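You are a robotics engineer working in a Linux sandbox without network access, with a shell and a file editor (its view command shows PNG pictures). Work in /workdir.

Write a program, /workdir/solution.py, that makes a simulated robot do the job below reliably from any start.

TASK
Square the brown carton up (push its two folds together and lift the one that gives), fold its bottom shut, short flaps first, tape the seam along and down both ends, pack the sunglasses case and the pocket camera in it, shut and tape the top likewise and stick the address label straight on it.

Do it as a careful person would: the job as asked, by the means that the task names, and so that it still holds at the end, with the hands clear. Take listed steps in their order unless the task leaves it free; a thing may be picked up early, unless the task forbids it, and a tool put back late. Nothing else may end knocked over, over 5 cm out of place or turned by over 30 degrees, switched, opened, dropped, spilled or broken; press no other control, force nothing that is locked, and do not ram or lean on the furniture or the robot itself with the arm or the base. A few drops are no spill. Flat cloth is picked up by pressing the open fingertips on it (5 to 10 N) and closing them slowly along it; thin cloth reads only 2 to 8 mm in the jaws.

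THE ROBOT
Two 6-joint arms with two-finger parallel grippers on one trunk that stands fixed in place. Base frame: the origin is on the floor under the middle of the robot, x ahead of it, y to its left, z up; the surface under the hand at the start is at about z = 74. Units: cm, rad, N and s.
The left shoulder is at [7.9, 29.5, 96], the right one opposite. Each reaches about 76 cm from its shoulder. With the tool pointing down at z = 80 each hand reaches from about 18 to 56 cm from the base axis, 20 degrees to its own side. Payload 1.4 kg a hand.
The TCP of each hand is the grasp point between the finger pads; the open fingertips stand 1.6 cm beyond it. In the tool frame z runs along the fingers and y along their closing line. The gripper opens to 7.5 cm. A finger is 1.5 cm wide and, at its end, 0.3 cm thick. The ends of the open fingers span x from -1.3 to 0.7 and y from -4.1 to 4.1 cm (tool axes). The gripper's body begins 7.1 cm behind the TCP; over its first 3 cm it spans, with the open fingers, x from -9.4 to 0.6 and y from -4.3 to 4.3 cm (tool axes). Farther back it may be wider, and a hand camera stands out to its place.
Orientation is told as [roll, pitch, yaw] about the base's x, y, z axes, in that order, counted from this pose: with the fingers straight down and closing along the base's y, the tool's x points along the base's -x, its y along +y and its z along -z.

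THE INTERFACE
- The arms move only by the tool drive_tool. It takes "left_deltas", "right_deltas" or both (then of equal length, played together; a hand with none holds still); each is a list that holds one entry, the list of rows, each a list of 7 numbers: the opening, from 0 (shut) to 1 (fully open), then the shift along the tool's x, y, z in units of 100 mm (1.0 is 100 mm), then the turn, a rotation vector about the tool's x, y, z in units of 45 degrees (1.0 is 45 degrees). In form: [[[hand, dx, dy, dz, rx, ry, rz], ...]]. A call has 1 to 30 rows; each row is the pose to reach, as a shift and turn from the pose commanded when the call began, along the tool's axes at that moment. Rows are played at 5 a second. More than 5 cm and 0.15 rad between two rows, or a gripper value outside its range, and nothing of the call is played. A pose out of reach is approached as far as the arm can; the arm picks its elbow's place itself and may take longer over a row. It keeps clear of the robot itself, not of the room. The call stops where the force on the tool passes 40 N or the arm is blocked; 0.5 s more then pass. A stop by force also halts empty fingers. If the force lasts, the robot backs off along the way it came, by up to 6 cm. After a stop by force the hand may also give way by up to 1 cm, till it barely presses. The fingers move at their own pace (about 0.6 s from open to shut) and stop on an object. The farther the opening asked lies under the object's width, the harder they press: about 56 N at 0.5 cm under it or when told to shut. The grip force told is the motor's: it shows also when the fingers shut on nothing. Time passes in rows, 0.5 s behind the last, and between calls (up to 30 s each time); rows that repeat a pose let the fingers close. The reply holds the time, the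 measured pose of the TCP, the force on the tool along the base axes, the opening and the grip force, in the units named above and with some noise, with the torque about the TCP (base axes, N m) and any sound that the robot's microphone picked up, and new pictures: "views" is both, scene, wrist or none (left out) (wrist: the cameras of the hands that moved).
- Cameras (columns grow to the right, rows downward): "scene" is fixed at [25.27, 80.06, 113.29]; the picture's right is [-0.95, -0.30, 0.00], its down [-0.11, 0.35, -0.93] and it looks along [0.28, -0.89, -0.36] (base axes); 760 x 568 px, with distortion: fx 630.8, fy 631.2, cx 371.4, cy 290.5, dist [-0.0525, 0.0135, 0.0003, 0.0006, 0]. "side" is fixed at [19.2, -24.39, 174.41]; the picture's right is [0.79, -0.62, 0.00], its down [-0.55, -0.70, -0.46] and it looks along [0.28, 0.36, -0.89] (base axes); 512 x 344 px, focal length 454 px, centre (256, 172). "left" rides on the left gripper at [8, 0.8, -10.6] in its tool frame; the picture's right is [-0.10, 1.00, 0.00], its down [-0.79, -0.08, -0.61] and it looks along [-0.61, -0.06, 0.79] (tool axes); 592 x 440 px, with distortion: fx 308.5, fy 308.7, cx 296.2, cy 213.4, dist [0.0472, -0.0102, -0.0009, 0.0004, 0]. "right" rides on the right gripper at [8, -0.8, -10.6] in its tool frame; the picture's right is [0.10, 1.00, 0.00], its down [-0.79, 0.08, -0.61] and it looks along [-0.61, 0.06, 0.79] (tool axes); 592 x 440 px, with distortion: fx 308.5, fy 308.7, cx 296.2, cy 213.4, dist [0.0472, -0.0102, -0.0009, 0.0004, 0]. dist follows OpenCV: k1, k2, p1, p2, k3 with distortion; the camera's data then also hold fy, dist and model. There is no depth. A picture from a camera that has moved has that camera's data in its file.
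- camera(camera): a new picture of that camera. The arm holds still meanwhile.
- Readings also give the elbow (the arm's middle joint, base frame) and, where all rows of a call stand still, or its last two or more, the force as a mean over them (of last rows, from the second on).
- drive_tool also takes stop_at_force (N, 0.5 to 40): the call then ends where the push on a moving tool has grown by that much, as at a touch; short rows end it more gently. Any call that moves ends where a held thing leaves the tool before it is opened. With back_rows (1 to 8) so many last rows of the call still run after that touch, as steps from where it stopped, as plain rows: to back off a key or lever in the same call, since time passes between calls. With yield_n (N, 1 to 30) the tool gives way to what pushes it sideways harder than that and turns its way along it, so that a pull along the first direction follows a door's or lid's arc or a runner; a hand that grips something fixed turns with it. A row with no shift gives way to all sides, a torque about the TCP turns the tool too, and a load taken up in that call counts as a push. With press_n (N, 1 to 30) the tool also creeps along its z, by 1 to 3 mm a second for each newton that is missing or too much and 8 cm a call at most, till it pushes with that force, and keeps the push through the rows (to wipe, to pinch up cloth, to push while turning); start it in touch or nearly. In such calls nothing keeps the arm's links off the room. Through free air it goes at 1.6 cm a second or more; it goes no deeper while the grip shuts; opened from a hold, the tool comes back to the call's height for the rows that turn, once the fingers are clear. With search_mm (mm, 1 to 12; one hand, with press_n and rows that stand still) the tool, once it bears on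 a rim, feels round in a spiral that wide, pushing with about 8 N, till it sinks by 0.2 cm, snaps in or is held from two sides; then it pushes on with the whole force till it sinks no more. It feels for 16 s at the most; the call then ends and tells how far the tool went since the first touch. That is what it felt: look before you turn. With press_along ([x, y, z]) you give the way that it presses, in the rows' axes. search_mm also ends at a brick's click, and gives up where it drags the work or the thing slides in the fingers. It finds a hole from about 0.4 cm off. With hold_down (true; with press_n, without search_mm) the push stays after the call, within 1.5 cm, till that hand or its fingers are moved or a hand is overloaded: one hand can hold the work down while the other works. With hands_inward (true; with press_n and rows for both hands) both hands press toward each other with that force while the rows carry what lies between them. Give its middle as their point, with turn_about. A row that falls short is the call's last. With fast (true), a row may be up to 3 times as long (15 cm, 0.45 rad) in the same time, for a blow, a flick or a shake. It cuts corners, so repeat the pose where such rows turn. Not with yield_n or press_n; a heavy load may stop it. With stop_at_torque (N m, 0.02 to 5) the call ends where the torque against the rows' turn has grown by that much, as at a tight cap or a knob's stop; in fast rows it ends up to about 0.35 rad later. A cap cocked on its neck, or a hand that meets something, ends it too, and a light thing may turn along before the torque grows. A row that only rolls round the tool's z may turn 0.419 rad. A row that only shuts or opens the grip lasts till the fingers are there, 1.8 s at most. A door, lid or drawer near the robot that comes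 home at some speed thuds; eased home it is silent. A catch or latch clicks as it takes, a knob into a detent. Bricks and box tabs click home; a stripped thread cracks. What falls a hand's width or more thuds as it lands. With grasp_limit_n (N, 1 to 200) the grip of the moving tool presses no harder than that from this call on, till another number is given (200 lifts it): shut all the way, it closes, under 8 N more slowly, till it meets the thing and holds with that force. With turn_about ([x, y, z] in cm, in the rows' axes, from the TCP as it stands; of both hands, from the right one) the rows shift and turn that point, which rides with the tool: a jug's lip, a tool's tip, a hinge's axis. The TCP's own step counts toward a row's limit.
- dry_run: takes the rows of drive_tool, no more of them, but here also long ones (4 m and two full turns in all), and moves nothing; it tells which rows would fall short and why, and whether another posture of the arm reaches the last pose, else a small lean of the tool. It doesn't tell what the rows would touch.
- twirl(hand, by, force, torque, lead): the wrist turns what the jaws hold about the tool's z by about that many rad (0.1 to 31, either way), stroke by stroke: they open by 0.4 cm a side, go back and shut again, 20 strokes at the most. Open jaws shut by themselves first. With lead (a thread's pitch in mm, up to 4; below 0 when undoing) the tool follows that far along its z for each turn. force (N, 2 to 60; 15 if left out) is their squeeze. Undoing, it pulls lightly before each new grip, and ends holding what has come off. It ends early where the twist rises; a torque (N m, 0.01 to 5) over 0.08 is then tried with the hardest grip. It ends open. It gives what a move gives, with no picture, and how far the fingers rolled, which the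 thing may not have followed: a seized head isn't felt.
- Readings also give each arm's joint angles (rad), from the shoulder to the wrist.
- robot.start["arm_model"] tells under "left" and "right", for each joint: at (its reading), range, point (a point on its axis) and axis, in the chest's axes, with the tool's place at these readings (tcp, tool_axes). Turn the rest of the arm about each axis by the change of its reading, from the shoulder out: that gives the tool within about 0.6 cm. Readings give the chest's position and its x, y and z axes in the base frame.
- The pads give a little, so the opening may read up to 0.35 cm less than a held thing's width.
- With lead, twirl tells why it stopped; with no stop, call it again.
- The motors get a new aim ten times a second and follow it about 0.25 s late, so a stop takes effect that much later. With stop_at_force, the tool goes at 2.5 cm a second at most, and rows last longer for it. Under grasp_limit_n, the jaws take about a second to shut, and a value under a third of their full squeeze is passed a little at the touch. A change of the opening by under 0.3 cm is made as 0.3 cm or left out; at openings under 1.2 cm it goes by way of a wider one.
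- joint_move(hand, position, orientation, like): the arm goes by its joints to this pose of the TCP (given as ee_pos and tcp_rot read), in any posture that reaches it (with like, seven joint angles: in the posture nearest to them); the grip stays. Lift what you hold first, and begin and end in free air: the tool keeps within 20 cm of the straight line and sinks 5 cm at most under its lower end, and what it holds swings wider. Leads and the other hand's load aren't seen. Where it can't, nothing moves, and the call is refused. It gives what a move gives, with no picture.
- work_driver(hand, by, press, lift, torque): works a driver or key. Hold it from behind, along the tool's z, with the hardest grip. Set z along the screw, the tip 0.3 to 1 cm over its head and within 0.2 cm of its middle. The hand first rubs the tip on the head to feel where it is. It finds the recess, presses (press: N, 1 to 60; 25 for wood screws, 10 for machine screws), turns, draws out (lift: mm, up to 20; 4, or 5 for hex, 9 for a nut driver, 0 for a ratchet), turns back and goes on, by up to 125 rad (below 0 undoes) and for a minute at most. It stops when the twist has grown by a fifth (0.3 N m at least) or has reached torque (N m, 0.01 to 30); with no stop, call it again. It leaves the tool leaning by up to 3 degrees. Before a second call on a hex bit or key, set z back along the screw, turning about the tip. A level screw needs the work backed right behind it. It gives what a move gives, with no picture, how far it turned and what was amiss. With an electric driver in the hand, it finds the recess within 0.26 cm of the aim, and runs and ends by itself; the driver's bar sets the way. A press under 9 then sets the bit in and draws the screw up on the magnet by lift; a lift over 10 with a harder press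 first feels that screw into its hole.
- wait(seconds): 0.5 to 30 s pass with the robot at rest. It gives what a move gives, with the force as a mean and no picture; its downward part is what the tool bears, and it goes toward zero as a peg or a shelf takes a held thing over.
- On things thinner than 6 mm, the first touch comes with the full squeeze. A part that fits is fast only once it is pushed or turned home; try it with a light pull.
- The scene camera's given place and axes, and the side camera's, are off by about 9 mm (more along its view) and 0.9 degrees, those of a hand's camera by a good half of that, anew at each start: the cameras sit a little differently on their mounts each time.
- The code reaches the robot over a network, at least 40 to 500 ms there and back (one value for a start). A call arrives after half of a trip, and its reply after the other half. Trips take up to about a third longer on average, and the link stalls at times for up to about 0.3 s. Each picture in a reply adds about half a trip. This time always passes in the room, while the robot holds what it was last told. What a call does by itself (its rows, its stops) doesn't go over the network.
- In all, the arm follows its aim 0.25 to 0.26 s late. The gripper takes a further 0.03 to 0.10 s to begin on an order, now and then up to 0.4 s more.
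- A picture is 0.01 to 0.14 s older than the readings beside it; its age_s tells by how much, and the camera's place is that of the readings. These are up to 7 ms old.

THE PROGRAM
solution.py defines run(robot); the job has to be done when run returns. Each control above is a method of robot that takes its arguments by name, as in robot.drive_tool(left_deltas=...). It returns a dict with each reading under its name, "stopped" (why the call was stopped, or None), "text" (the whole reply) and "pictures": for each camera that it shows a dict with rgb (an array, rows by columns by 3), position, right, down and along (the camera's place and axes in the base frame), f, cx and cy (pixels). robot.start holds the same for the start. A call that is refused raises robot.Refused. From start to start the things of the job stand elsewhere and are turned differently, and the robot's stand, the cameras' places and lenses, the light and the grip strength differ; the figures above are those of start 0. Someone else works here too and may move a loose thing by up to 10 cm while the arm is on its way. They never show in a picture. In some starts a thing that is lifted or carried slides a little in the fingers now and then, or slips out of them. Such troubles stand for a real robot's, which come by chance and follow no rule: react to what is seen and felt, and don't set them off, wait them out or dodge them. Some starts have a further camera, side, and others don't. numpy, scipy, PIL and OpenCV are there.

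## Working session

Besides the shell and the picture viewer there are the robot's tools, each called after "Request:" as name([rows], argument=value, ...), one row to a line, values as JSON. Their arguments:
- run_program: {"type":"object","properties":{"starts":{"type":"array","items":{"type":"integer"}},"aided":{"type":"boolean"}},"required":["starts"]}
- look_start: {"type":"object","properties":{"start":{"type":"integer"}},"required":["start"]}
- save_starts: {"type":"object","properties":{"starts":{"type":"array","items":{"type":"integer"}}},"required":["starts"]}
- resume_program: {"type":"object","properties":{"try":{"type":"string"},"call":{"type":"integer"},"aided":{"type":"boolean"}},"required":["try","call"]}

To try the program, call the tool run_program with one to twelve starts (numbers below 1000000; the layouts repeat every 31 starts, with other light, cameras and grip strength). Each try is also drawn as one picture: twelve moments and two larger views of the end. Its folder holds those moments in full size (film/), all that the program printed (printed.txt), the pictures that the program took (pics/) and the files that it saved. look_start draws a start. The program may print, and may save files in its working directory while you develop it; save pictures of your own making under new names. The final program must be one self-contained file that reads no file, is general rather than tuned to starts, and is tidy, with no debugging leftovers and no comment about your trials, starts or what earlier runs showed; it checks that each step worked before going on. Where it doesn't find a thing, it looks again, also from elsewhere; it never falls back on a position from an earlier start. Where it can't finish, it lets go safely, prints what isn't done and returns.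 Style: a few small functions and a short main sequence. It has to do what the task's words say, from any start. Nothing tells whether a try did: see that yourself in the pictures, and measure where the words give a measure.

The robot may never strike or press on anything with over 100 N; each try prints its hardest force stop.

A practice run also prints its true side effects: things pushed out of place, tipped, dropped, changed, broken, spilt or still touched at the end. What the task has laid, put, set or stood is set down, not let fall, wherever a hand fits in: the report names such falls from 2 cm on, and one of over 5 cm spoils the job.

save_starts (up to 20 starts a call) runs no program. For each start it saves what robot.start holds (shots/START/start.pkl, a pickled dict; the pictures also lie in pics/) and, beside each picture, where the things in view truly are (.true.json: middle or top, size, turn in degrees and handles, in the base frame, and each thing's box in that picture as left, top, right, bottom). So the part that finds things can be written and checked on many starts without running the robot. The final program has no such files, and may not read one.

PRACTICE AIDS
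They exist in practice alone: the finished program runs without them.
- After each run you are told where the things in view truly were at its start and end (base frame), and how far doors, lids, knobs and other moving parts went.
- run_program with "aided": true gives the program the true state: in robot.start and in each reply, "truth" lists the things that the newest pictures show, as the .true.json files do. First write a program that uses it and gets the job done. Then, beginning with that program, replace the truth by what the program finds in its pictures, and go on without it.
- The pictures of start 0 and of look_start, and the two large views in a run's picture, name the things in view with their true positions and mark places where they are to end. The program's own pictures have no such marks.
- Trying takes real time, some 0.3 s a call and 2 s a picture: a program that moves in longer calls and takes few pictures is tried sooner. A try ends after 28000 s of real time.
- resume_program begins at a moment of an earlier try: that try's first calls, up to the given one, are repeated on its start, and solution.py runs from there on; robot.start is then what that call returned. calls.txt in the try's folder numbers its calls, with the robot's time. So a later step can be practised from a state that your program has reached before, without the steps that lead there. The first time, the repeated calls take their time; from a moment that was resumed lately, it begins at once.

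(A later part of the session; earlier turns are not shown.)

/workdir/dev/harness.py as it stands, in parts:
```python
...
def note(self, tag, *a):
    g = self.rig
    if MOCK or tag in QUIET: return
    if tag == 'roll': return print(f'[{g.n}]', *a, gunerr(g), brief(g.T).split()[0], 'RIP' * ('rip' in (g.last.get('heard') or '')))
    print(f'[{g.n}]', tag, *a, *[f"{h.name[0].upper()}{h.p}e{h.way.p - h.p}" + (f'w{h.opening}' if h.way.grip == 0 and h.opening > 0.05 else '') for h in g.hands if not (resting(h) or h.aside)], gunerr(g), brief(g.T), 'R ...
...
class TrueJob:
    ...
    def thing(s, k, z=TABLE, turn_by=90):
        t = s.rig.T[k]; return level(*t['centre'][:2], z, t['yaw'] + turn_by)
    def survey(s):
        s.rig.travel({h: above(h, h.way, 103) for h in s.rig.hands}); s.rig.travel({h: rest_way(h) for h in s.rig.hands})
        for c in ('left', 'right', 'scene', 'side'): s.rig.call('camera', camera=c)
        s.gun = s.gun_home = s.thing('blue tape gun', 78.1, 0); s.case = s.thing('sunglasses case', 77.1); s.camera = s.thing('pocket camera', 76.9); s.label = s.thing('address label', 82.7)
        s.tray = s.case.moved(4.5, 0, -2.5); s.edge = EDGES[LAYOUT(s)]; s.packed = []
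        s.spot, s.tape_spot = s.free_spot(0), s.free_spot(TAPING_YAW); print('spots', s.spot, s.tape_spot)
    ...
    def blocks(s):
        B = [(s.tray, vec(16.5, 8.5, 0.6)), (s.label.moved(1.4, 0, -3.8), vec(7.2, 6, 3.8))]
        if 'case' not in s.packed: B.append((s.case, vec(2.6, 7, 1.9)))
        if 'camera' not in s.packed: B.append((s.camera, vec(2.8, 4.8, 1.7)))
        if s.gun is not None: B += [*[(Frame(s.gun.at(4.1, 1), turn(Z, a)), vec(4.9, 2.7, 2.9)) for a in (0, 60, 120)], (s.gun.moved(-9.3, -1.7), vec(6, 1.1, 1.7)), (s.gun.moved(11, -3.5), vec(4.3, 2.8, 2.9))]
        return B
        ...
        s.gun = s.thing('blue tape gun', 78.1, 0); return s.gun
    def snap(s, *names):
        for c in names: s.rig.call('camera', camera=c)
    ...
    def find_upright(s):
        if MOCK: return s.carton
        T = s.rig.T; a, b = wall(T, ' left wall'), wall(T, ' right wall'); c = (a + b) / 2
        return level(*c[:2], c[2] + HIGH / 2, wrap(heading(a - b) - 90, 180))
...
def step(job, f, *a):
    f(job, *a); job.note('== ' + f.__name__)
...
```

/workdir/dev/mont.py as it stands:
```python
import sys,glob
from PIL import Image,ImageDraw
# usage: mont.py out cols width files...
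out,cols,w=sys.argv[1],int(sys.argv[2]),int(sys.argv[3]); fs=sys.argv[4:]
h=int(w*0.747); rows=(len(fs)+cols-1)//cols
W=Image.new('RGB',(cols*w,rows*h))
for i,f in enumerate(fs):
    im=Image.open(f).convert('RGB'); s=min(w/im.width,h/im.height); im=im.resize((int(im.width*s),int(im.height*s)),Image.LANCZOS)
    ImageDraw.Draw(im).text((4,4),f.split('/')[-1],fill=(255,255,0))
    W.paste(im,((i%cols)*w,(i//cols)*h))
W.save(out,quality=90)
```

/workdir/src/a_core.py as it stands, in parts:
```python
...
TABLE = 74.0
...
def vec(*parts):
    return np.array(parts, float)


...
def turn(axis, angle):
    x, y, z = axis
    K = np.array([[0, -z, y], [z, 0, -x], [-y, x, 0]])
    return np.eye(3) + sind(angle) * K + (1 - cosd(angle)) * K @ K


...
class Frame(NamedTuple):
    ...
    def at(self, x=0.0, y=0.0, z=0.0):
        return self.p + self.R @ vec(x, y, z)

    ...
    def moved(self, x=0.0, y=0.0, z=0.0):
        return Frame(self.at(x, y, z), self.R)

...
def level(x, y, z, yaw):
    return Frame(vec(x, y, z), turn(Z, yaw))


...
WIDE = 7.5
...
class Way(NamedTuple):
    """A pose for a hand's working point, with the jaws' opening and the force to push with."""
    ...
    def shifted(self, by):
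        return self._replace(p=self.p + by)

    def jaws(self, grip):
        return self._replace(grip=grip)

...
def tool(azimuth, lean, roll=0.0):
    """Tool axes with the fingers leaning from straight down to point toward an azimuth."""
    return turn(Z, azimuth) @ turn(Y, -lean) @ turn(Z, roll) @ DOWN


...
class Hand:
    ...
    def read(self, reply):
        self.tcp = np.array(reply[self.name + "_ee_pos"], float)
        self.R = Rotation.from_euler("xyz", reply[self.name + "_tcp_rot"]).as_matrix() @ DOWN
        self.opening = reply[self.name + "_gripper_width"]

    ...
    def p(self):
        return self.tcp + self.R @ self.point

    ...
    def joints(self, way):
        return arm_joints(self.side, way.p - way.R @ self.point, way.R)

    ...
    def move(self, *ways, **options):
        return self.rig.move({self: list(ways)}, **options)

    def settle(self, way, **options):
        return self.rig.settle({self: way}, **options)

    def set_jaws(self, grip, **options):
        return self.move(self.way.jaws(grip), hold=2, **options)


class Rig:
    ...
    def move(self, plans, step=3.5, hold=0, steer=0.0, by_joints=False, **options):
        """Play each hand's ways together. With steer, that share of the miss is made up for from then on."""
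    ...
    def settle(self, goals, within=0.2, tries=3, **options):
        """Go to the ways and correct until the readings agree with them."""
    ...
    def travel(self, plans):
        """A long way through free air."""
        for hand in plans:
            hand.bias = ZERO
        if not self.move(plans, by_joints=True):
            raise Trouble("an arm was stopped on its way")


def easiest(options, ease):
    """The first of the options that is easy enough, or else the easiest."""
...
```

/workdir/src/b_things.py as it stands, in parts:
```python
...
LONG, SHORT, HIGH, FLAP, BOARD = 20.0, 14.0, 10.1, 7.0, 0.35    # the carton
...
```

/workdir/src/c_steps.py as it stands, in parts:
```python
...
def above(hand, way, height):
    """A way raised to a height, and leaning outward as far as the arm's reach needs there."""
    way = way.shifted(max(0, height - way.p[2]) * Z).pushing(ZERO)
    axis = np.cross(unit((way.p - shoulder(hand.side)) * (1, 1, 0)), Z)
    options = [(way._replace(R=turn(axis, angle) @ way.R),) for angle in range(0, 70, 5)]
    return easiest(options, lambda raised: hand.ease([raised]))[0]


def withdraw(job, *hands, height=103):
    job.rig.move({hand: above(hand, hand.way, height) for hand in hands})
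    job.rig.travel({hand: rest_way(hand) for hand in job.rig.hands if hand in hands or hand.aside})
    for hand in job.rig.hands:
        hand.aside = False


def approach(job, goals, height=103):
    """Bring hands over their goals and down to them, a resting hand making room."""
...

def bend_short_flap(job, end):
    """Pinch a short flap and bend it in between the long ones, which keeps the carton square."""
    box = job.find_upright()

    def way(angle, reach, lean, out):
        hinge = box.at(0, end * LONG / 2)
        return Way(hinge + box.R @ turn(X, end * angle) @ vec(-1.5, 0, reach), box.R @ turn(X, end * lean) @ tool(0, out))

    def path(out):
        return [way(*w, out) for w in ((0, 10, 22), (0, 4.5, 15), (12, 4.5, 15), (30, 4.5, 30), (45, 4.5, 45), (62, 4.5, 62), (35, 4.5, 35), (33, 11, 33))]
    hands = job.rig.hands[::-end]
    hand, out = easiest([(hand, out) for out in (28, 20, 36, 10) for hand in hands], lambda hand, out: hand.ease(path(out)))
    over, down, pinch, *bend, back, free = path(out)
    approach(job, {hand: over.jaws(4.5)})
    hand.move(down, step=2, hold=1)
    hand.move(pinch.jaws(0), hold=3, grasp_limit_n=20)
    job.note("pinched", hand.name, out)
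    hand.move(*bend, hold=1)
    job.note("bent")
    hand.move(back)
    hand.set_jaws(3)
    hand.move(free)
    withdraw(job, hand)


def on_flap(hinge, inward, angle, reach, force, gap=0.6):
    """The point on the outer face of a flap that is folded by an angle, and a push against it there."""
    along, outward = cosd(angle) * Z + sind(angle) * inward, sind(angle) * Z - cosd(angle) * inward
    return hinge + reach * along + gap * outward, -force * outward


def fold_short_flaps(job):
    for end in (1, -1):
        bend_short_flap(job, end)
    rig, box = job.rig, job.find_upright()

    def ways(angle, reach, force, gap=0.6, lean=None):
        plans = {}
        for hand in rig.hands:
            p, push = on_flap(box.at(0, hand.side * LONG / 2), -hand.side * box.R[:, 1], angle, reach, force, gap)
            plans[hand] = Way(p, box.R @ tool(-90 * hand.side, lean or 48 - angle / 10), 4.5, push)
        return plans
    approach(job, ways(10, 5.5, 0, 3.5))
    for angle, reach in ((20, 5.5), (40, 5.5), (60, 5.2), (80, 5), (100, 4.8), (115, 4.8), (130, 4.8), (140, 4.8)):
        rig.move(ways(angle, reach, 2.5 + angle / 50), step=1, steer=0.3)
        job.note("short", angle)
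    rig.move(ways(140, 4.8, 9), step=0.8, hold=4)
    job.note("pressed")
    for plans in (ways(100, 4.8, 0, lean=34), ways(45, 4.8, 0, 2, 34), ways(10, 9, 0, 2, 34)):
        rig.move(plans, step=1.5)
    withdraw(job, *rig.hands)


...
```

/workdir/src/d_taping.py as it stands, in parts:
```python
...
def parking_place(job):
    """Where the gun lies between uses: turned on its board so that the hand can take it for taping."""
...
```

View /workdir/tmp/m.jpg

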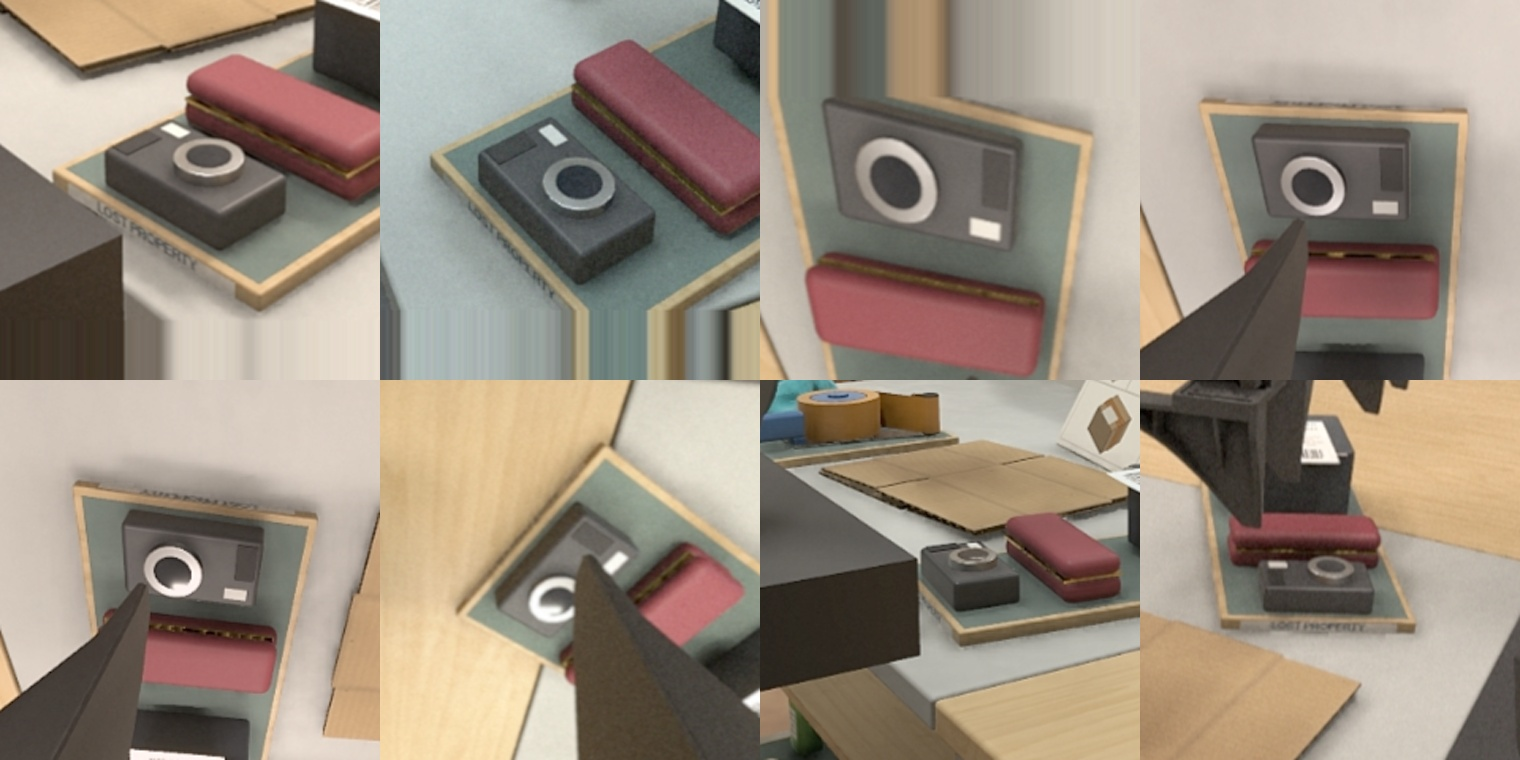

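```bash
cd /workdir && cat > src/e_packing.py <<'E'


# ---------------------------------------------------------------- packing

TRAY_TOP = TABLE + 1.2
SIZES = {"case": vec(5.2, 14, 3.8), "camera": vec(5.6, 9.6, 3.4)}
GRIP_HEIGHT = {"case": 1.5, "camera": 0.9}    # of the fingertips over the item's underside


def item_grip(job, name, item):
    """The most upright grip across an item that the right arm reaches."""
    def way(flip, lean, sideways):
        R = item.R @ turn(Y, sideways) @ tool(flip, lean)
        return Way(vec(*item.p[:2], TRAY_TOP + GRIP_HEIGHT[name] + abs(sideways) / 25) + abs(sideways) / 50 * R[:, 2], R, WIDE)

    def ease(*option):
        grip = way(*option)
        return job.rig.right.joints(grip.shifted(3 * Z))[1] / 4
    options = itertools.product((90, -90), (0, 10, 20), (0, -10, 10, -20, 20, -30, 30, -40, 40))
    return way(*easiest(sorted(options, key=lambda option: option[1] + 1.5 * abs(option[2])), ease))


def packing_ways(hand, box, name, side):
    """Down the middle of the carton, across to one long wall with the wrist leaning away from it, and down."""
    floor = box.moved(z=2 * BOARD + GRIP_HEIGHT[name] - HIGH - BOARD)
    wall = SHORT / 2 - BOARD - SIZES[name][0] / 2 - 0.3

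    def path(flip):
        def way(x, z, lean):
            return Way(floor.at(x, 0, z), box.R @ turn(Y, -lean) @ tool(flip, -5), 0)
        return [above(hand, way(0, 10, 10), TABLE + HIGH + FLAP + 5.5), above(hand, way(0, 10, 0), TABLE + HIGH + FLAP), way(0, 8, 5),
                way(0.8 * side, 5, 6 * side), way(wall * side, 4.6, 11 * side), way(wall * side, 0, 11 * side)]
    return path(*easiest([(90,), (-90,)], lambda flip: hand.ease(path(flip))))


def pack(job, name, side):
    hand, box = job.rig.right, job.find_upright()
    grip = item_grip(job, name, job.find_item(name))
    approach(job, {hand: above(hand, grip, grip.p[2] + 7)}, 98)
    hand.move(grip.shifted(3 * Z), grip, step=2, hold=1)
    hand.set_jaws(0, grasp_limit_n=30)
    job.note("gripped", job.rig.T[{"case": "sunglasses case", "camera": "pocket camera"}[name]]["centre"])
    job.packed.append(name)
    over, *down, low = packing_ways(hand, box, name, side)
    hand.move(grip.jaws(0).shifted(3 * Z), above(hand, grip.jaws(0), over.p[2] + 1), step=2.5)
    job.rig.travel({hand: over})
    hand.settle(over)
    job.note("over")
    job.snap("right")
    for way in down + [low]:
        hand.move(way, step=1.5, hold=1, steer=0.3)
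        job.note("down", job.rig.T[{"case": "sunglasses case", "camera": "pocket camera"}[name]]["centre"])
    hand.set_jaws(SIZES[name][0] + 0.7)
    job.note("released", job.rig.T[{"case": "sunglasses case", "camera": "pocket camera"}[name]]["centre"])
    hand.move(*(way.jaws(None) for way in down[::-1] + [over]), step=2)
    withdraw(job, hand)
E
python3 - <<'E'
s=open('/workdir/dev/harness.py').read()
s=s.replace("    def snap(s,","""    def find_item(s, name):
        if not MOCK: setattr(s, name, s.thing({'case': 'sunglasses case', 'camera': 'pocket camera'}[name], 77))
        return getattr(s, name)
    def snap(s,""")
open('/workdir/dev/harness.py','w').write(s)
E
cat > dev/x5.py <<'E'
def experiment(job):
    if MOCK:
        job.survey(); job.carton = level(*job.spot[:2], 84.45, 0); job.gun = parking_place(job)
    step(job, pack, 'case', -1); step(job, pack, 'camera', 1); job.snap('left', 'right', 'scene', 'side')
E
dev/mk x5.py 046 230 && dev/mock
```

```text
calls 34 seconds 62.4
pack r.things 29 0:-1.3@868 1:-0.6@869 2:-0.6@869 3:-0.6@869 4:-0.6@869
pack r.reach 12 4:-20.7@879 10:-16.5@874 8:-15.5@874 12:-10.4@883 0:-9.3@883
```

```bash
cd /workdir && dev/mock 15
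```

```text
calls 34 seconds 62.2
pack r.things 1 15:-0.6@869
```

Request:
resume_program(try="046_start15", call=230, aided=true)

```text
start 15: the program ran to its end; ended at 499 s after 42 calls; force stops 0; side effects: pocket camera was let fall 3 cm into its place; picture: runs/047_start15/film.png
truly, at the start (base frame, cm): brown carton middle [42.8, 9.9, 74.2], turned -93.0 degrees; sunglasses case middle [49.8, -32.9, 77.1], turned -105.0 degrees; brown carton inside top [38.3, 10.2, 81.3], turned -93.0 degrees; pocket camera middle [41.8, -30.8, 76.9], turned -105.0 degrees; address label middle [61.2, -35.8, 82.7], turned -105.0 degrees; brown carton left bottom flap middle [34.7, 13.3, 74.8], turned to 0.0 degrees (shut 90.0, open 0.0); brown carton front bottom flap middle [34.1, 10.4, 74.2], turned to 0.0 degrees (shut 90.0, open 0.0); brown carton left wall middle [42.9, 12.9, 74.8], turned to 2.0 degrees (shut 90.0, open 0.0); brown carton back bottom flap middle [33.5, -3.6, 75.1], turned to 0.0 degrees (shut 90.0, open 0.0); brown carton back wall middle [42.1, -4.0, 75.1], turned to 178.0 degrees (shut 90.0, open 0.0); brown carton right bottom flap middle [33.7, -6.6, 74.4], turned to -0.0 degrees (shut 90.0, open 0.0); brown carton left top flap middle [51.2, 12.5, 74.8], turned to 0.0 degrees (shut 90.0, open 0.0); brown carton right wall middle [41.9, -7.1, 74.4], turned to 2.0 degrees (shut 90.0, open 0.0); brown carton front top flap middle [51.4, 9.5, 74.2], turned to 0.0 degrees (shut 90.0, open 0.0); brown carton back top flap middle [50.7, -4.5, 75.1], turned to 0.0 degrees (shut 90.0, open 0.0); blue tape gun middle [45.5, 31.2, 78.1], turned 4.0 degrees
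truly, at the end (base frame, cm): brown carton middle [42.9, -1.2, 79.2], turned -99.0 degrees; sunglasses case middle [32.3, 0.3, 76.6], turned -102.0 degrees; brown carton inside top [35.8, -0.1, 74.8], turned -99.0 degrees; pocket camera middle [38.5, -0.8, 76.4], turned -100.0 degrees; address label middle [61.2, -35.8, 82.7], turned -105.0 degrees; brown carton right top flap middle [34.2, -10.1, 87.5], turned to -0.0 degrees (shut 90.0, open 0.0); brown carton back top flap middle [28.7, 1.1, 87.9], turned to 0.7 degrees (shut 90.0, open 0.0); brown carton left top flap middle [37.3, 10.0, 87.5], turned to -0.4 degrees (shut 90.0, open 0.0); brown carton right wall middle [34.2, -10.1, 79.2], turned to 90.5 degrees (shut 90.0, open 0.0); brown carton front top flap middle [42.9, -1.2, 87.9], turned to -1.3 degrees (shut 90.0, open 0.0); brown carton back wall middle [28.7, 1.1, 79.2], turned to 89.5 degrees (shut 90.0, open 0.0); brown carton left wall middle [37.3, 10.0, 79.2], turned to 90.5 degrees (shut 90.0, open 0.0); brown carton right bottom flap middle [34.8, -6.6, 74.6], turned to 89.9 degrees (shut 90.0, open 0.0); brown carton left bottom flap middle [36.7, 6.5, 74.6], turned to 89.9 degrees (shut 90.0, open 0.0); brown carton back bottom flap middle [32.2, 0.6, 74.2], turned to 90.2 degrees (shut 90.0, open 0.0); blue tape gun middle [40.0, 35.1, 78.1], turned -53.0 degrees
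truly, parts that move: brown carton left bottom flap turns from 90 (shut) to 0 (open) degrees: 0 at the start, 0 to 90 on the way, 89.9 at the end; brown carton front bottom flap turns from 90 (shut) to 0 (open) degrees: 0 at the start, 0 to 90.3 on the way, 90.2 at the end; brown carton left wall turns from 90 (shut) to 0 (open) degrees: 2 at the start, 2 to 90.5 on the way, 90.5 at the end; brown carton back bottom flap turns from 90 (shut) to 0 (open) degrees: 0 at the start, 0 to 90.3 on the way, 90.2 at the end; brown carton back wall turns from 90 (shut) to 0 (open) degrees: 178 at the start, 89.5 to 178 on the way, 89.5 at the end; brown carton right bottom flap turns from 90 (shut) to 0 (open) degrees: -0 at the start, -0 to 90 on the way, 89.9 at the end; brown carton left top flap turns from 90 (shut) to 0 (open) degrees: 0 at the start, -2 to 0 on the way, -0.4 at the end; brown carton right wall turns from 90 (shut) to 0 (open) degrees: 2 at the start, 2 to 90.5 on the way, 90.5 at the end
```

```bash
cd /workdir && dev/o | sed 's/bbf.*fbf=90//; s/lw=.*//' | cut -c1-150; ls runs/047_start15/pics | grep png; python3 dev/mont.py tmp/m.jpg 3 520 runs/047_start15/pics/*.png
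```

```text
/workdir/runs/047_start15
[234] gripped [49.5, -32.8, 77.1] R[49.8 -33. 76.6]e[-0. 0.1 0.1]w5.27 C[42.8,-0.6,79.2]y-93t90  ftf=-1 lbf=90 
[239] over R[35.6 -0.2 96.6]e[-0. -0.1 -0. ]w5.24 C[42.8,-0.6,79.2]y-93t90  ftf=-1 lbf=90 
[241] down [35.5, -0.6, 91.8] R[35.7 -0.3 91.4]e[-0.1 0. -0.3]w5.24 C[42.8,-0.6,79.2]y-93t90  ftf=-1 lbf=90 
[242] down [35.8, -0.9, 84.8] R[35.8 -0.3 84.4]e[-0.2 0.1 -0.4]w5.24 C[42.8,-0.6,79.2]y-93t90  ftf=-1 lbf=90 
[243] down [35.0, -0.6, 81.6] R[34.9 -0.2 81.2]e[-0.1 0. -0.2]w5.24 C[42.8,-0.6,79.2]y-93t90  ftf=-1 lbf=90 
[244] down [32.4, -0.9, 80.6] R[32.1 -0.3 80.1]e[-0.2 0.3 0.5]w5.24 C[42.8,-0.6,79.2]y-93t90  ftf=-1 lbf=90 
[245] down [33.1, 0.1, 78.0] R[32.9 0.7 77.4]e[-1. -0.8 -1.4]w5.24 C[42.8,-0.6,79.4]y-93t89  ftf=-1 lbf=90 ltf=-1 
[246] released [33.0, 0.2, 76.6] R[33. 1. 77.1]e[-1.1 -1.1 -1.1] C[42.7,-0.6,79.2]y-93t90  ftf=-1 lbf=90 ltf=-2 
[249] == pack C[42.1,-1.0,79.2]y-95t90  ftf=-1 lbf=90 
[253] gripped [41.6, -30.7, 76.9] R[41.9 -30.9 76. ]e[-0.1 0.1 0.1]w5.72 C[42.1,-1.0,79.2]y-95t90  ftf=-1 lbf=90 
[258] over R[35. -0.2 96.5]e[-0.1 -0.1 0.1]w5.7 C[42.1,-1.0,79.2]y-95t90  ftf=-1 lbf=90 
[260] down [34.9, -0.6, 92.0] R[35.1 -0.3 91.3]e[-0.2 0.1 -0.2]w5.7 C[42.1,-1.0,79.2]y-95t90  ftf=-1 lbf=90 
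[261] down [35.2, -0.9, 84.4] R[35.2 -0.4 83.7]e[-0.3 0.2 -0.3]w5.7 C[42.1,-1.0,79.2]y-95t90  ftf=-1 lbf=90 
[262] down [35.5, -0.7, 81.3] R[35.7 -0.3 80.6]e[0. -0. -0.2]w5.7 C[42.1,-1.0,79.2]y-95t90  ftf=-1 lbf=90 
[263] down [37.7, -1.0, 80.9] R[38. -0.6 80.4]e[0.4 -0. -0.4]w5.64 C[42.6,-1.1,79.2]y-97t90  ftf=-1 lbf=90 
[264] down [38.1, -0.8, 79.9] R[38.5 -0.3 79.2]e[-0. -0.3 -3.8]w5.62 C[42.7,-1.1,79.2]y-98t90  ftf=-2 lbf=90 
[265] released [38.5, -0.8, 76.4] R[39. -0.3 79.2]e[-0.6 -0.2 -3.8] C[42.9,-1.2,79.2]y-99t90  ftf=-6 lbf=90 
[268] == pack C[42.9,-1.2,79.2]y-99t90  ftf=-1 lbf=90 
292_right.png
312_right.png
323_left.png
324_right.png
325_scene.png
326_side.png
```

View /workdir/tmp/m.jpg

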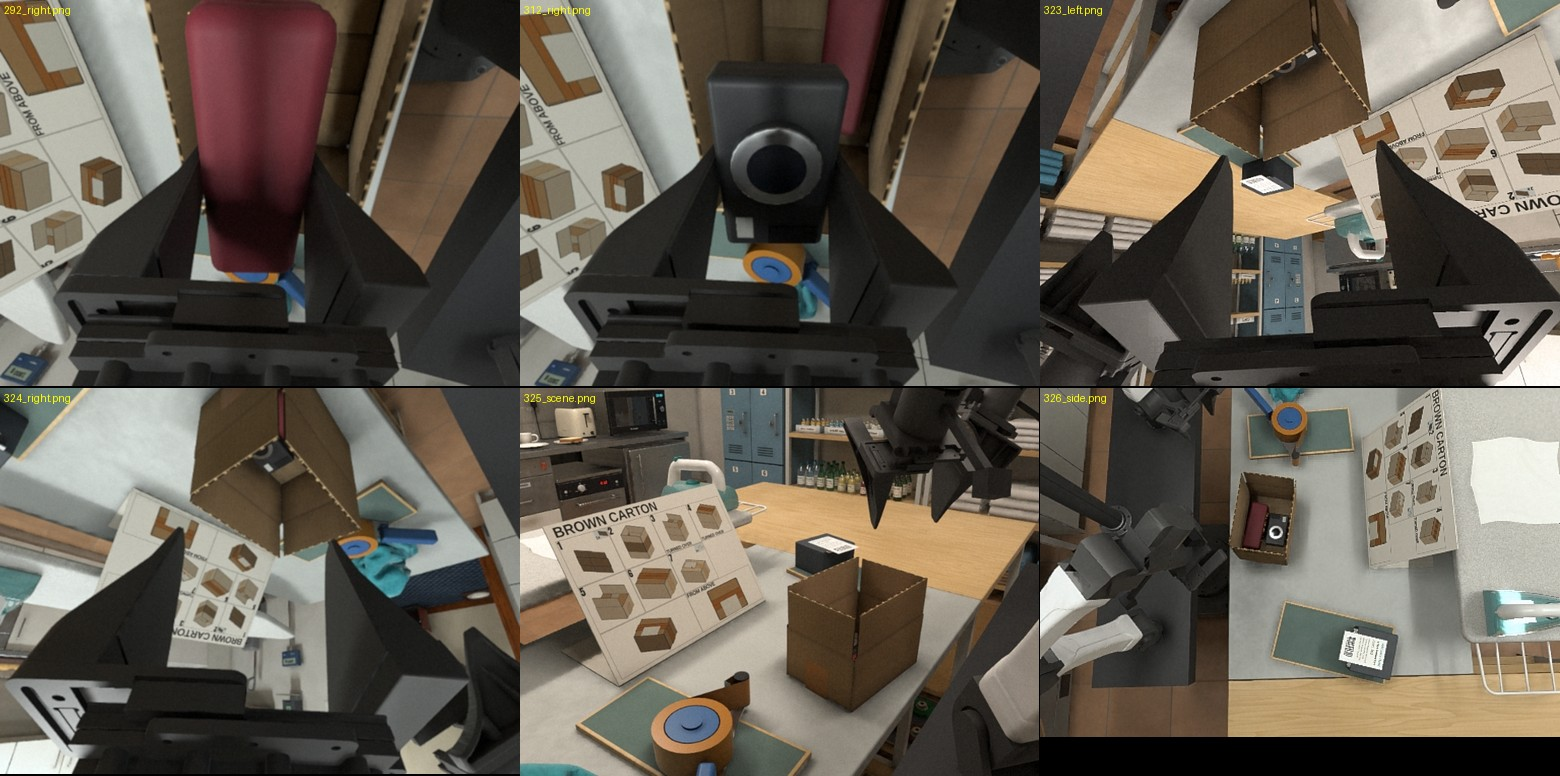

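```bash
cd /workdir && python3 - <<'E'
s=open('src/c_steps.py').read()
i=s.index('def bend_short_flap'); j=s.index('def on_flap')
s=s[:i]+'''def bend_short_flap(job, end, start, goal):
    """Pinch a short flap and bend it. Inward it ends between the long ones, which keeps the carton square."""
    box, sense = job.find_upright(), np.sign(goal)

    def way(angle, reach, lean, out):
        hinge = box.at(0, end * LONG / 2)
        return Way(hinge + box.R @ turn(X, end * angle) @ vec(-1.5, 0, reach), box.R @ turn(X, end * lean) @ tool(0, out))

    def path(out):
        first = start + 15 * sense
        bends = [(angle, 4.5, angle) for angle in (*np.linspace(first, goal, 5)[1:], 0.57 * goal)]
        return [way(*w, out) for w in ((start, 10, first + 7 * sense), (start, 4.5, first), (start + 12 * sense, 4.5, first), *bends, (0.54 * goal, 11, 0.54 * goal))]
    hands = job.rig.hands[::-int(end * sense)]
    hand, out = easiest([(hand, out) for out in (28, 20, 36, 10) for hand in hands], lambda hand, out: hand.ease(path(out), job.blocks()))
    over, down, pinch, *bend, back, free = path(out)
    approach(job, {hand: over.jaws(4.5)})
    hand.move(down, step=2, hold=1)
    hand.move(pinch.jaws(0), hold=3, grasp_limit_n=20)
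    job.note("pinched", hand.name, out)
    hand.move(*bend, hold=1)
    job.note("bent")
    hand.move(back)
    hand.set_jaws(3)
    hand.move(free)
    withdraw(job, hand)


'''+s[j:]
s=s.replace('''def fold_short_flaps(job):
    for end in (1, -1):
        bend_short_flap(job, end)
''','''def fold_short_flaps(job, spread=0):
    bend_short_flap(job, 1, 0, 62)
    bend_short_flap(job, -1, spread, 62)
''')
open('src/c_steps.py','w').write(s)
s=open('src/e_packing.py').read()
s=s.replace("floor.at(x, 0, z), box.R @ turn(Y, -lean) @ tool(flip, -5), 0)","floor.at(x, -1.4, z), box.R @ turn(Y, -lean) @ tool(flip, 0), 0)").replace("11 * side","13 * side")
open('src/e_packing.py','w').write(s)
E
cat > dev/x5.py <<'E'
def experiment(job):
    if MOCK:
        job.survey(); job.carton = level(*job.spot[:2], 84.45, 0); job.gun = parking_place(job)
    step(job, bend_short_flap, -1, 0, -75); step(job, pack, 'case', -1); step(job, pack, 'camera', 1)
    step(job, fold_short_flaps, -40); step(job, turn_for_taping); step(job, fold_long_flaps); job.snap('left', 'right', 'scene')
E
dev/mk x5.py 046 230 && dev/mock; dev/mock 15
```

```text
calls 104 seconds 171.4
pack r.things 29 0:-1.3@870 1:-0.6@871 2:-0.6@871 3:-0.6@871 4:-0.6@871
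bend_short_flap l.reach 13 23:-18.6@542 28:-16.8@542 5:-15.0@542 13:-12.7@542 14:-11.8@542
bend_short_flap r.reach 17 3:-18.6@546 19:-18.6@546 22:-14.8@546 1:-13.0@546 2:-13.0@546
pack r.reach 5 10:-17.0@886 8:-16.0@876 4:-9.8@881 12:-2.5@885 17:0.6@885
calls 104 seconds 170.8
pack r.things 1 15:-0.6@871
bend_short_flap r.reach 1 15:-13.0@546
```

```bash
cd /workdir && python3 - <<'E'
s=open('src/c_steps.py').read()
s=s.replace('''def fold_short_flaps(job, spread=0):
    bend_short_flap(job, 1, 0, 62)
    bend_short_flap(job, -1, spread, 62)
''','''def fold_short_flaps(job):
    for end in (1, -1):
        bend_short_flap(job, end, 0, 62)
''').replace("hands = job.rig.hands[::-int(end * sense)]","hands = job.rig.hands[::-int(end * np.sign(start + goal))]")
open('src/c_steps.py','w').write(s)
E
cat > dev/x5.py <<'E'
def experiment(job):
    if MOCK:
        job.survey(); job.carton = level(*job.spot[:2], 84.45, 0); job.gun = parking_place(job)
    step(job, bend_short_flap, -1, 0, -62); step(job, pack, 'case', -1); step(job, pack, 'camera', 1); step(job, bend_short_flap, -1, -32, 20)
    step(job, fold_short_flaps); step(job, turn_for_taping); step(job, fold_long_flaps); job.snap('left', 'right', 'scene')
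E
dev/mk x5.py 046 230 && dev/mock; dev/mock 15
```

```text
calls 114 seconds 185.0
pack r.things 29 0:-1.3@870 1:-0.6@871 2:-0.6@871 3:-0.6@871 4:-0.6@871
pack r.reach 5 10:-17.0@886 8:-16.0@876 4:-9.8@881 12:-2.5@885 17:0.6@885
calls 114 seconds 184.4
pack r.things 1 15:-0.6@871
```

Request:
resume_program(try="046_start15", call=230, aided=true)

```text
start 15: the program ran to its end; ended at 643 s after 121 calls; force stops 0; side effects: none; picture: runs/048_start15/film.png
truly, at the start (base frame, cm): brown carton middle [42.8, 9.9, 74.2], turned -93.0 degrees; sunglasses case middle [49.8, -32.9, 77.1], turned -105.0 degrees; brown carton inside top [38.3, 10.2, 81.3], turned -93.0 degrees; pocket camera middle [41.8, -30.8, 76.9], turned -105.0 degrees; address label middle [61.2, -35.8, 82.7], turned -105.0 degrees; brown carton left bottom flap middle [34.7, 13.3, 74.8], turned to 0.0 degrees (shut 90.0, open 0.0); brown carton front bottom flap middle [34.1, 10.4, 74.2], turned to 0.0 degrees (shut 90.0, open 0.0); brown carton left wall middle [42.9, 12.9, 74.8], turned to 2.0 degrees (shut 90.0, open 0.0); brown carton back bottom flap middle [33.5, -3.6, 75.1], turned to 0.0 degrees (shut 90.0, open 0.0); brown carton back wall middle [42.1, -4.0, 75.1], turned to 178.0 degrees (shut 90.0, open 0.0); brown carton right bottom flap middle [33.7, -6.6, 74.4], turned to -0.0 degrees (shut 90.0, open 0.0); brown carton left top flap middle [51.2, 12.5, 74.8], turned to 0.0 degrees (shut 90.0, open 0.0); brown carton right wall middle [41.9, -7.1, 74.4], turned to 2.0 degrees (shut 90.0, open 0.0); brown carton front top flap middle [51.4, 9.5, 74.2], turned to 0.0 degrees (shut 90.0, open 0.0); brown carton back top flap middle [50.7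, -4.5, 75.1], turned to 0.0 degrees (shut 90.0, open 0.0); blue tape gun middle [45.5, 31.2, 78.1], turned 4.0 degrees
truly, at the end (base frame, cm): brown carton middle [39.4, -5.2, 79.2], turned -144.0 degrees; sunglasses case middle [31.8, 2.9, 76.6], turned -147.0 degrees; pocket camera middle [34.2, -4.4, 76.4], turned -136.0 degrees; address label middle [61.2, -35.8, 82.7], turned -105.0 degrees; brown carton back top flap middle [32.6, 4.2, 86.5], turned to 51.3 degrees (shut 90.0, open 0.0); brown carton right top flap middle [29.8, -3.3, 84.1], turned to 86.7 degrees (shut 90.0, open 0.0); brown carton front top flap middle [38.0, -3.2, 86.9], turned to 42.8 degrees (shut 90.0, open 0.0); brown carton right wall middle [26.9, -5.4, 79.2], turned to 90.1 degrees (shut 90.0, open 0.0); brown carton back wall middle [30.9, 6.4, 79.2], turned to 89.9 degrees (shut 90.0, open 0.0); brown carton left top flap middle [40.5, 4.5, 84.1], turned to 87.0 degrees (shut 90.0, open 0.0); brown carton right bottom flap middle [29.8, -3.3, 74.5], turned to 89.7 degrees (shut 90.0, open 0.0); brown carton left wall middle [43.4, 6.7, 79.2], turned to 90.1 degrees (shut 90.0, open 0.0); brown carton back bottom flap middle [33.0, 3.5, 74.2], turned to 90.0 degrees (shut 90.0, open 0.0); brown carton front bottom flap middle [37.3, -2.3, 74.2], turned to 90.0 degrees (shut 90.0, open 0.0); brown carton left bottom flap middle [40.5, 4.5, 74.5], turned to 89.7 degrees (shut 90.0, open 0.0); blue tape gun middle [40.0, 35.1, 78.1], turned -53.0 degrees
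truly, parts that move: brown carton left bottom flap turns from 90 (shut) to 0 (open) degrees: 0 at the start, 0 to 89.9 on the way, 89.7 at the end; brown carton front bottom flap turns from 90 (shut) to 0 (open) degrees: 0 at the start, 0 to 90.2 on the way, 90 at the end; brown carton left wall turns from 90 (shut) to 0 (open) degrees: 2 at the start, 2 to 90.5 on the way, 90.1 at the end; brown carton back bottom flap turns from 90 (shut) to 0 (open) degrees: 0 at the start, 0 to 90.3 on the way, 90 at the end; brown carton back wall turns from 90 (shut) to 0 (open) degrees: 178 at the start, 89.5 to 178 on the way, 89.9 at the end; brown carton right bottom flap turns from 90 (shut) to 0 (open) degrees: -0 at the start, -0 to 89.9 on the way, 89.7 at the end; brown carton left top flap turns from 90 (shut) to 0 (open) degrees: 0 at the start, 0 to 138.3 on the way, 87 at the end; brown carton right wall turns from 90 (shut) to 0 (open) degrees: 2 at the start, 2 to 90.5 on the way, 90.1 at the end
```

```bash
cd /workdir && dev/o | sed 's/bbf=9.//; s/[flr]bf=9.//g; s/lw=9.//; s/C\[.*\]y/y/' | cut -c1-150
```

```text
/workdir/runs/048_start15
[234] pinched right 28 R[33.5 -11. 88.3]e[0.1 -0.1 0.3]w2.67 y-93t90  btf=1  ftf=-1    rtf=-2
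[235] bent R[33.4 -14.4 85.7]e[-0. 0.3 0.7]w0.3 y-102t88  btf=1  ftf=-1    rtf=-6
[240] == bend_short_flap y-98t90  btf=1  ftf=-1    rtf=-1
[244] gripped [49.6, -32.8, 77.1] R[50. -32.9 76.7]e[-0.2 -0. 0. ]w5.24 y-98t90  btf=1  ftf=-1    rtf=-1
[249] over R[35.4 -6.6 96.6]e[0.1 -0.1 0. ]w5.24 y-98t90  btf=1  ftf=-1    rtf=-1
[251] down [35.4, -7.2, 92.0] R[35.6 -6.8 91.6]e[-0.2 0.2 -0.5]w5.24 y-98t90  btf=1  ftf=-1    rtf=-1
[252] down [35.4, -7.6, 84.7] R[35.6 -6.9 84.3]e[-0.2 0.3 -0.3]w5.24 y-98t90  btf=1  ftf=-1    rtf=-1
[253] down [34.8, -7.2, 81.7] R[34.8 -6.7 81.3]e[-0.2 0.1 -0.3]w5.24 y-98t90  btf=1  ftf=-1    rtf=-1
[254] down [32.3, -6.9, 81.4] R[32.2 -6.3 80.8]e[-0.4 0.1 -0.2]w5.24 y-98t90  btf=1  ftf=-1    rtf=-1
[255] down [32.1, -7.5, 78.8] R[32. -6.7 78. ]e[-0.3 0.5 -2. ]w5.24 y-98t90  btf=1  ftf=-2    rtf=1
[256] released [31.9, -7.4, 76.6] R[32.4 -6.5 77.8]e[-0.6 0.3 -1.8] y-98t90  btf=-1  ftf=-3    rtf=3
[259] == pack y-98t90  btf=-1  ftf=-1    rtf=1
[263] gripped [41.6, -30.7, 76.9] R[41.9 -30.9 76.1]e[-0.1 0.1 -0. ]w5.75 y-98t90  btf=-1  ftf=-1    rtf=1
[268] over R[35.4 -6.4 96.5]e[-0.1 -0.1 0.1]w5.72 y-98t90  btf=-1  ftf=-1    rtf=1
[270] down [35.2, -6.9, 92.1] R[35.4 -6.6 91.4]e[-0.1 0.2 -0.3]w5.72 y-98t90  btf=-1  ftf=-1    rtf=1
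[271] down [35.2, -7.3, 84.1] R[35.3 -6.7 83.5]e[-0. 0.2 -0.1]w5.72 y-98t90  btf=-1  ftf=-1    rtf=1
[272] down [35.8, -7.1, 81.2] R[36. -6.6 80.5]e[0. 0. -0.1]w5.72 y-98t90  btf=-1  ftf=-1    rtf=1
[273] down [38.0, -7.4, 80.5] R[38.4 -7. 80.1]e[0.4 0. -0.1]w5.72 y-100t90  btf=-1  ftf=-1    rtf=1
[274] down [38.4, -8.7, 78.2] R[38.8 -8.1 77.5]e[0. 1.1 -2.1]w5.72 y-101t90  btf=-1  ftf=-1    rtf=2
[275] released [38.9, -9.0, 76.4] R[38.9 -8.2 77.3]e[-0.1 1.2 -1.9] y-103t90  btf=-1  ftf=-2    rtf=3
[278] == pack y-103t90  btf=-1  ftf=-2    rtf=1
[282] pinched right 28 R[32.3 -15.9 88.1]e[0.1 0.1 0.4]w1.54 y-103t90  btf=-1  ftf=-2    rtf=1
[283] bent R[32.7 -14.3 88.9]e[0.4 1.6 -0.4] y-103t90  btf=-1  ftf=-2    rtf=13
[288] == bend_short_flap y-105t90  btf=-1  ftf=-2    rtf=7
[292] pinched right 28 R[38. 6.4 88.9]e[-0.1 -0.7 -0.2]w2.43 y-105t90  btf=-1  ftf=-2  ltf=7   rtf=7
[293] bent R[37.3 2.9 86.8]e[-0.2 -0.1 -0.4]w0.3 y-107t89  btf=-1  ftf=-2  ltf=61   rtf=7
[302] pinched left 28 L[32.4 -12.3 88.4]e[0.2 0.1 0.2]w2.38 y-107t90  btf=-1  ftf=-1  ltf=29   rtf=7
[303] bent L[33.2 -9.3 86.3]e[0.2 0. 0.1]w0.3 y-106t90  btf=-1  ftf=-1  ltf=29   rtf=60
[311] short 20 L[38.3 3.6 89.6]e[0.5 1. -0. ] R[34.2 -11.4 89.7]e[0. -0.7 -0.1] y-105t90  btf=-1  ftf=-1  ltf=29   rtf=29
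[312] short 40 L[37.8 2.3 88.7]e[0.5 0.6 0.1] R[34.5 -10.2 88.6]e[0.2 -0.3 0.3] y-105t90  btf=-1  ftf=-1  ltf=40   rtf=36
[313] short 60 L[37.6 1.3 87.5]e[0.5 0.5 -0.1] R[34.8 -9. 87.4]e[0.1 -0.3 -0. ] y-105t90  btf=-1  ftf=-1  ltf=56   rtf=54
[314] short 80 L[37.5 0.8 85.6]e[0.4 0.5 0.1] R[35. -8.3 85.8]e[0.1 -0.5 -0.1] y-105t90  btf=-1  ftf=-1  ltf=78   rtf=77
[315] short 100 L[38. 1.3 83.4]e[-0.1 -0. 0.6] R[35.4 -8.8 83.8]e[-0.2 0.1 0.2] y-105t90  btf=-1  ftf=-1  ltf=104   rtf=104
[316] short 115 L[38.4 1.9 82.3]e[-0.5 -0.4 0.5] R[35.2 -9.3 82.4]e[-0.1 0.3 0.3] y-105t90  btf=-1  ftf=-1  ltf=119   rtf=125
[317] short 130 L[38.3 2.5 80.9]e[-0.3 -0.6 0.7] R[34.9 -9.8 81.6]e[0. 0.3 0.1] y-105t90  btf=-1  ftf=-1  ltf=138   rtf=138
[318] short 140 L[38.5 2.5 80.8]e[-0.3 0. 0.2] R[35. -9.6 81.2]e[-0.2 -0.4 -0.2] y-105t90  btf=-1  ftf=-1  ltf=138   rtf=138
[319] pressed L[38.5 2.5 80.6]e[-0.3 -0. 0.4] R[34.9 -9.7 81.1]e[-0.1 -0.3 -0.1] y-105t90  btf=-1  ftf=-1  ltf=138   rtf=138
[324] == fold_short_flaps y-105t90  btf=-1  ftf=-1  ltf=81   rtf=81
[333] == turn_for_taping y-133t90  btf=-1  ftf=-1  ltf=81   rtf=81
[336] long 5 L[31.4 4.8 91. ]e[-0.6 0.6 -0.9] R[40.6 -4.2 89.9]e[0.6 -0.1 0.3] y-133t90  btf=8  ftf=6  ltf=81   rtf=81
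[337] long 20 L[32.4 3.9 90.7]e[-0.5 0.5 -0.7] R[40. -3.5 89.7]e[0.1 0.2 0.3] y-133t90  btf=20  ftf=16  ltf=81   rtf=81
[338] long 35 L[33.2 3.3 90.3]e[-0.3 0.1 -0.9] R[40.1 -3.2 89.6]e[-1.1 0.9 -0.2] y-133t90  btf=23  ftf=21  ltf=82   rtf=82
[339] long 50 L[34.5 2.7 89.8]e[-0.2 0.5 -1.2] R[40.6 -3.4 89.5]e[-2.9 1.3 -1. ] y-133t90  btf=28  ftf=26  ltf=84   rtf=83
[340] long 65 L[34.7 2. 86.4]e[1. 1.3 1. ] R[36.4 -1.9 88.1]e[-0.1 -0.3 -0.7] y-144t90  btf=73  ftf=52  ltf=89   rtf=88
[341] long 80 L[37. 3.9 84.7]e[-0.4 -0.6 1.3] R[36. -1.8 87.4]e[-0.7 -0.5 -1.4] y-144t90  btf=90  ftf=60  ltf=90   rtf=90
[342] long 90 L[37.8 3.3 84.5]e[-1. -0.1 0.5] R[35.8 -2. 86.8]e[-0.5 -0.2 -1.7] y-144t90  btf=90  ftf=67  ltf=90   rtf=90
[343] pressed L[37.3 3. 84.4]e[-0.6 0.2 0.4] R[35.1 -2.5 85.5]e[0.1 0.4 -0.7] y-144t90  btf=90  ftf=82  ltf=90   rtf=90
[348] == fold_long_flaps y-144t90  btf=51  ftf=43  ltf=87   rtf=87
```

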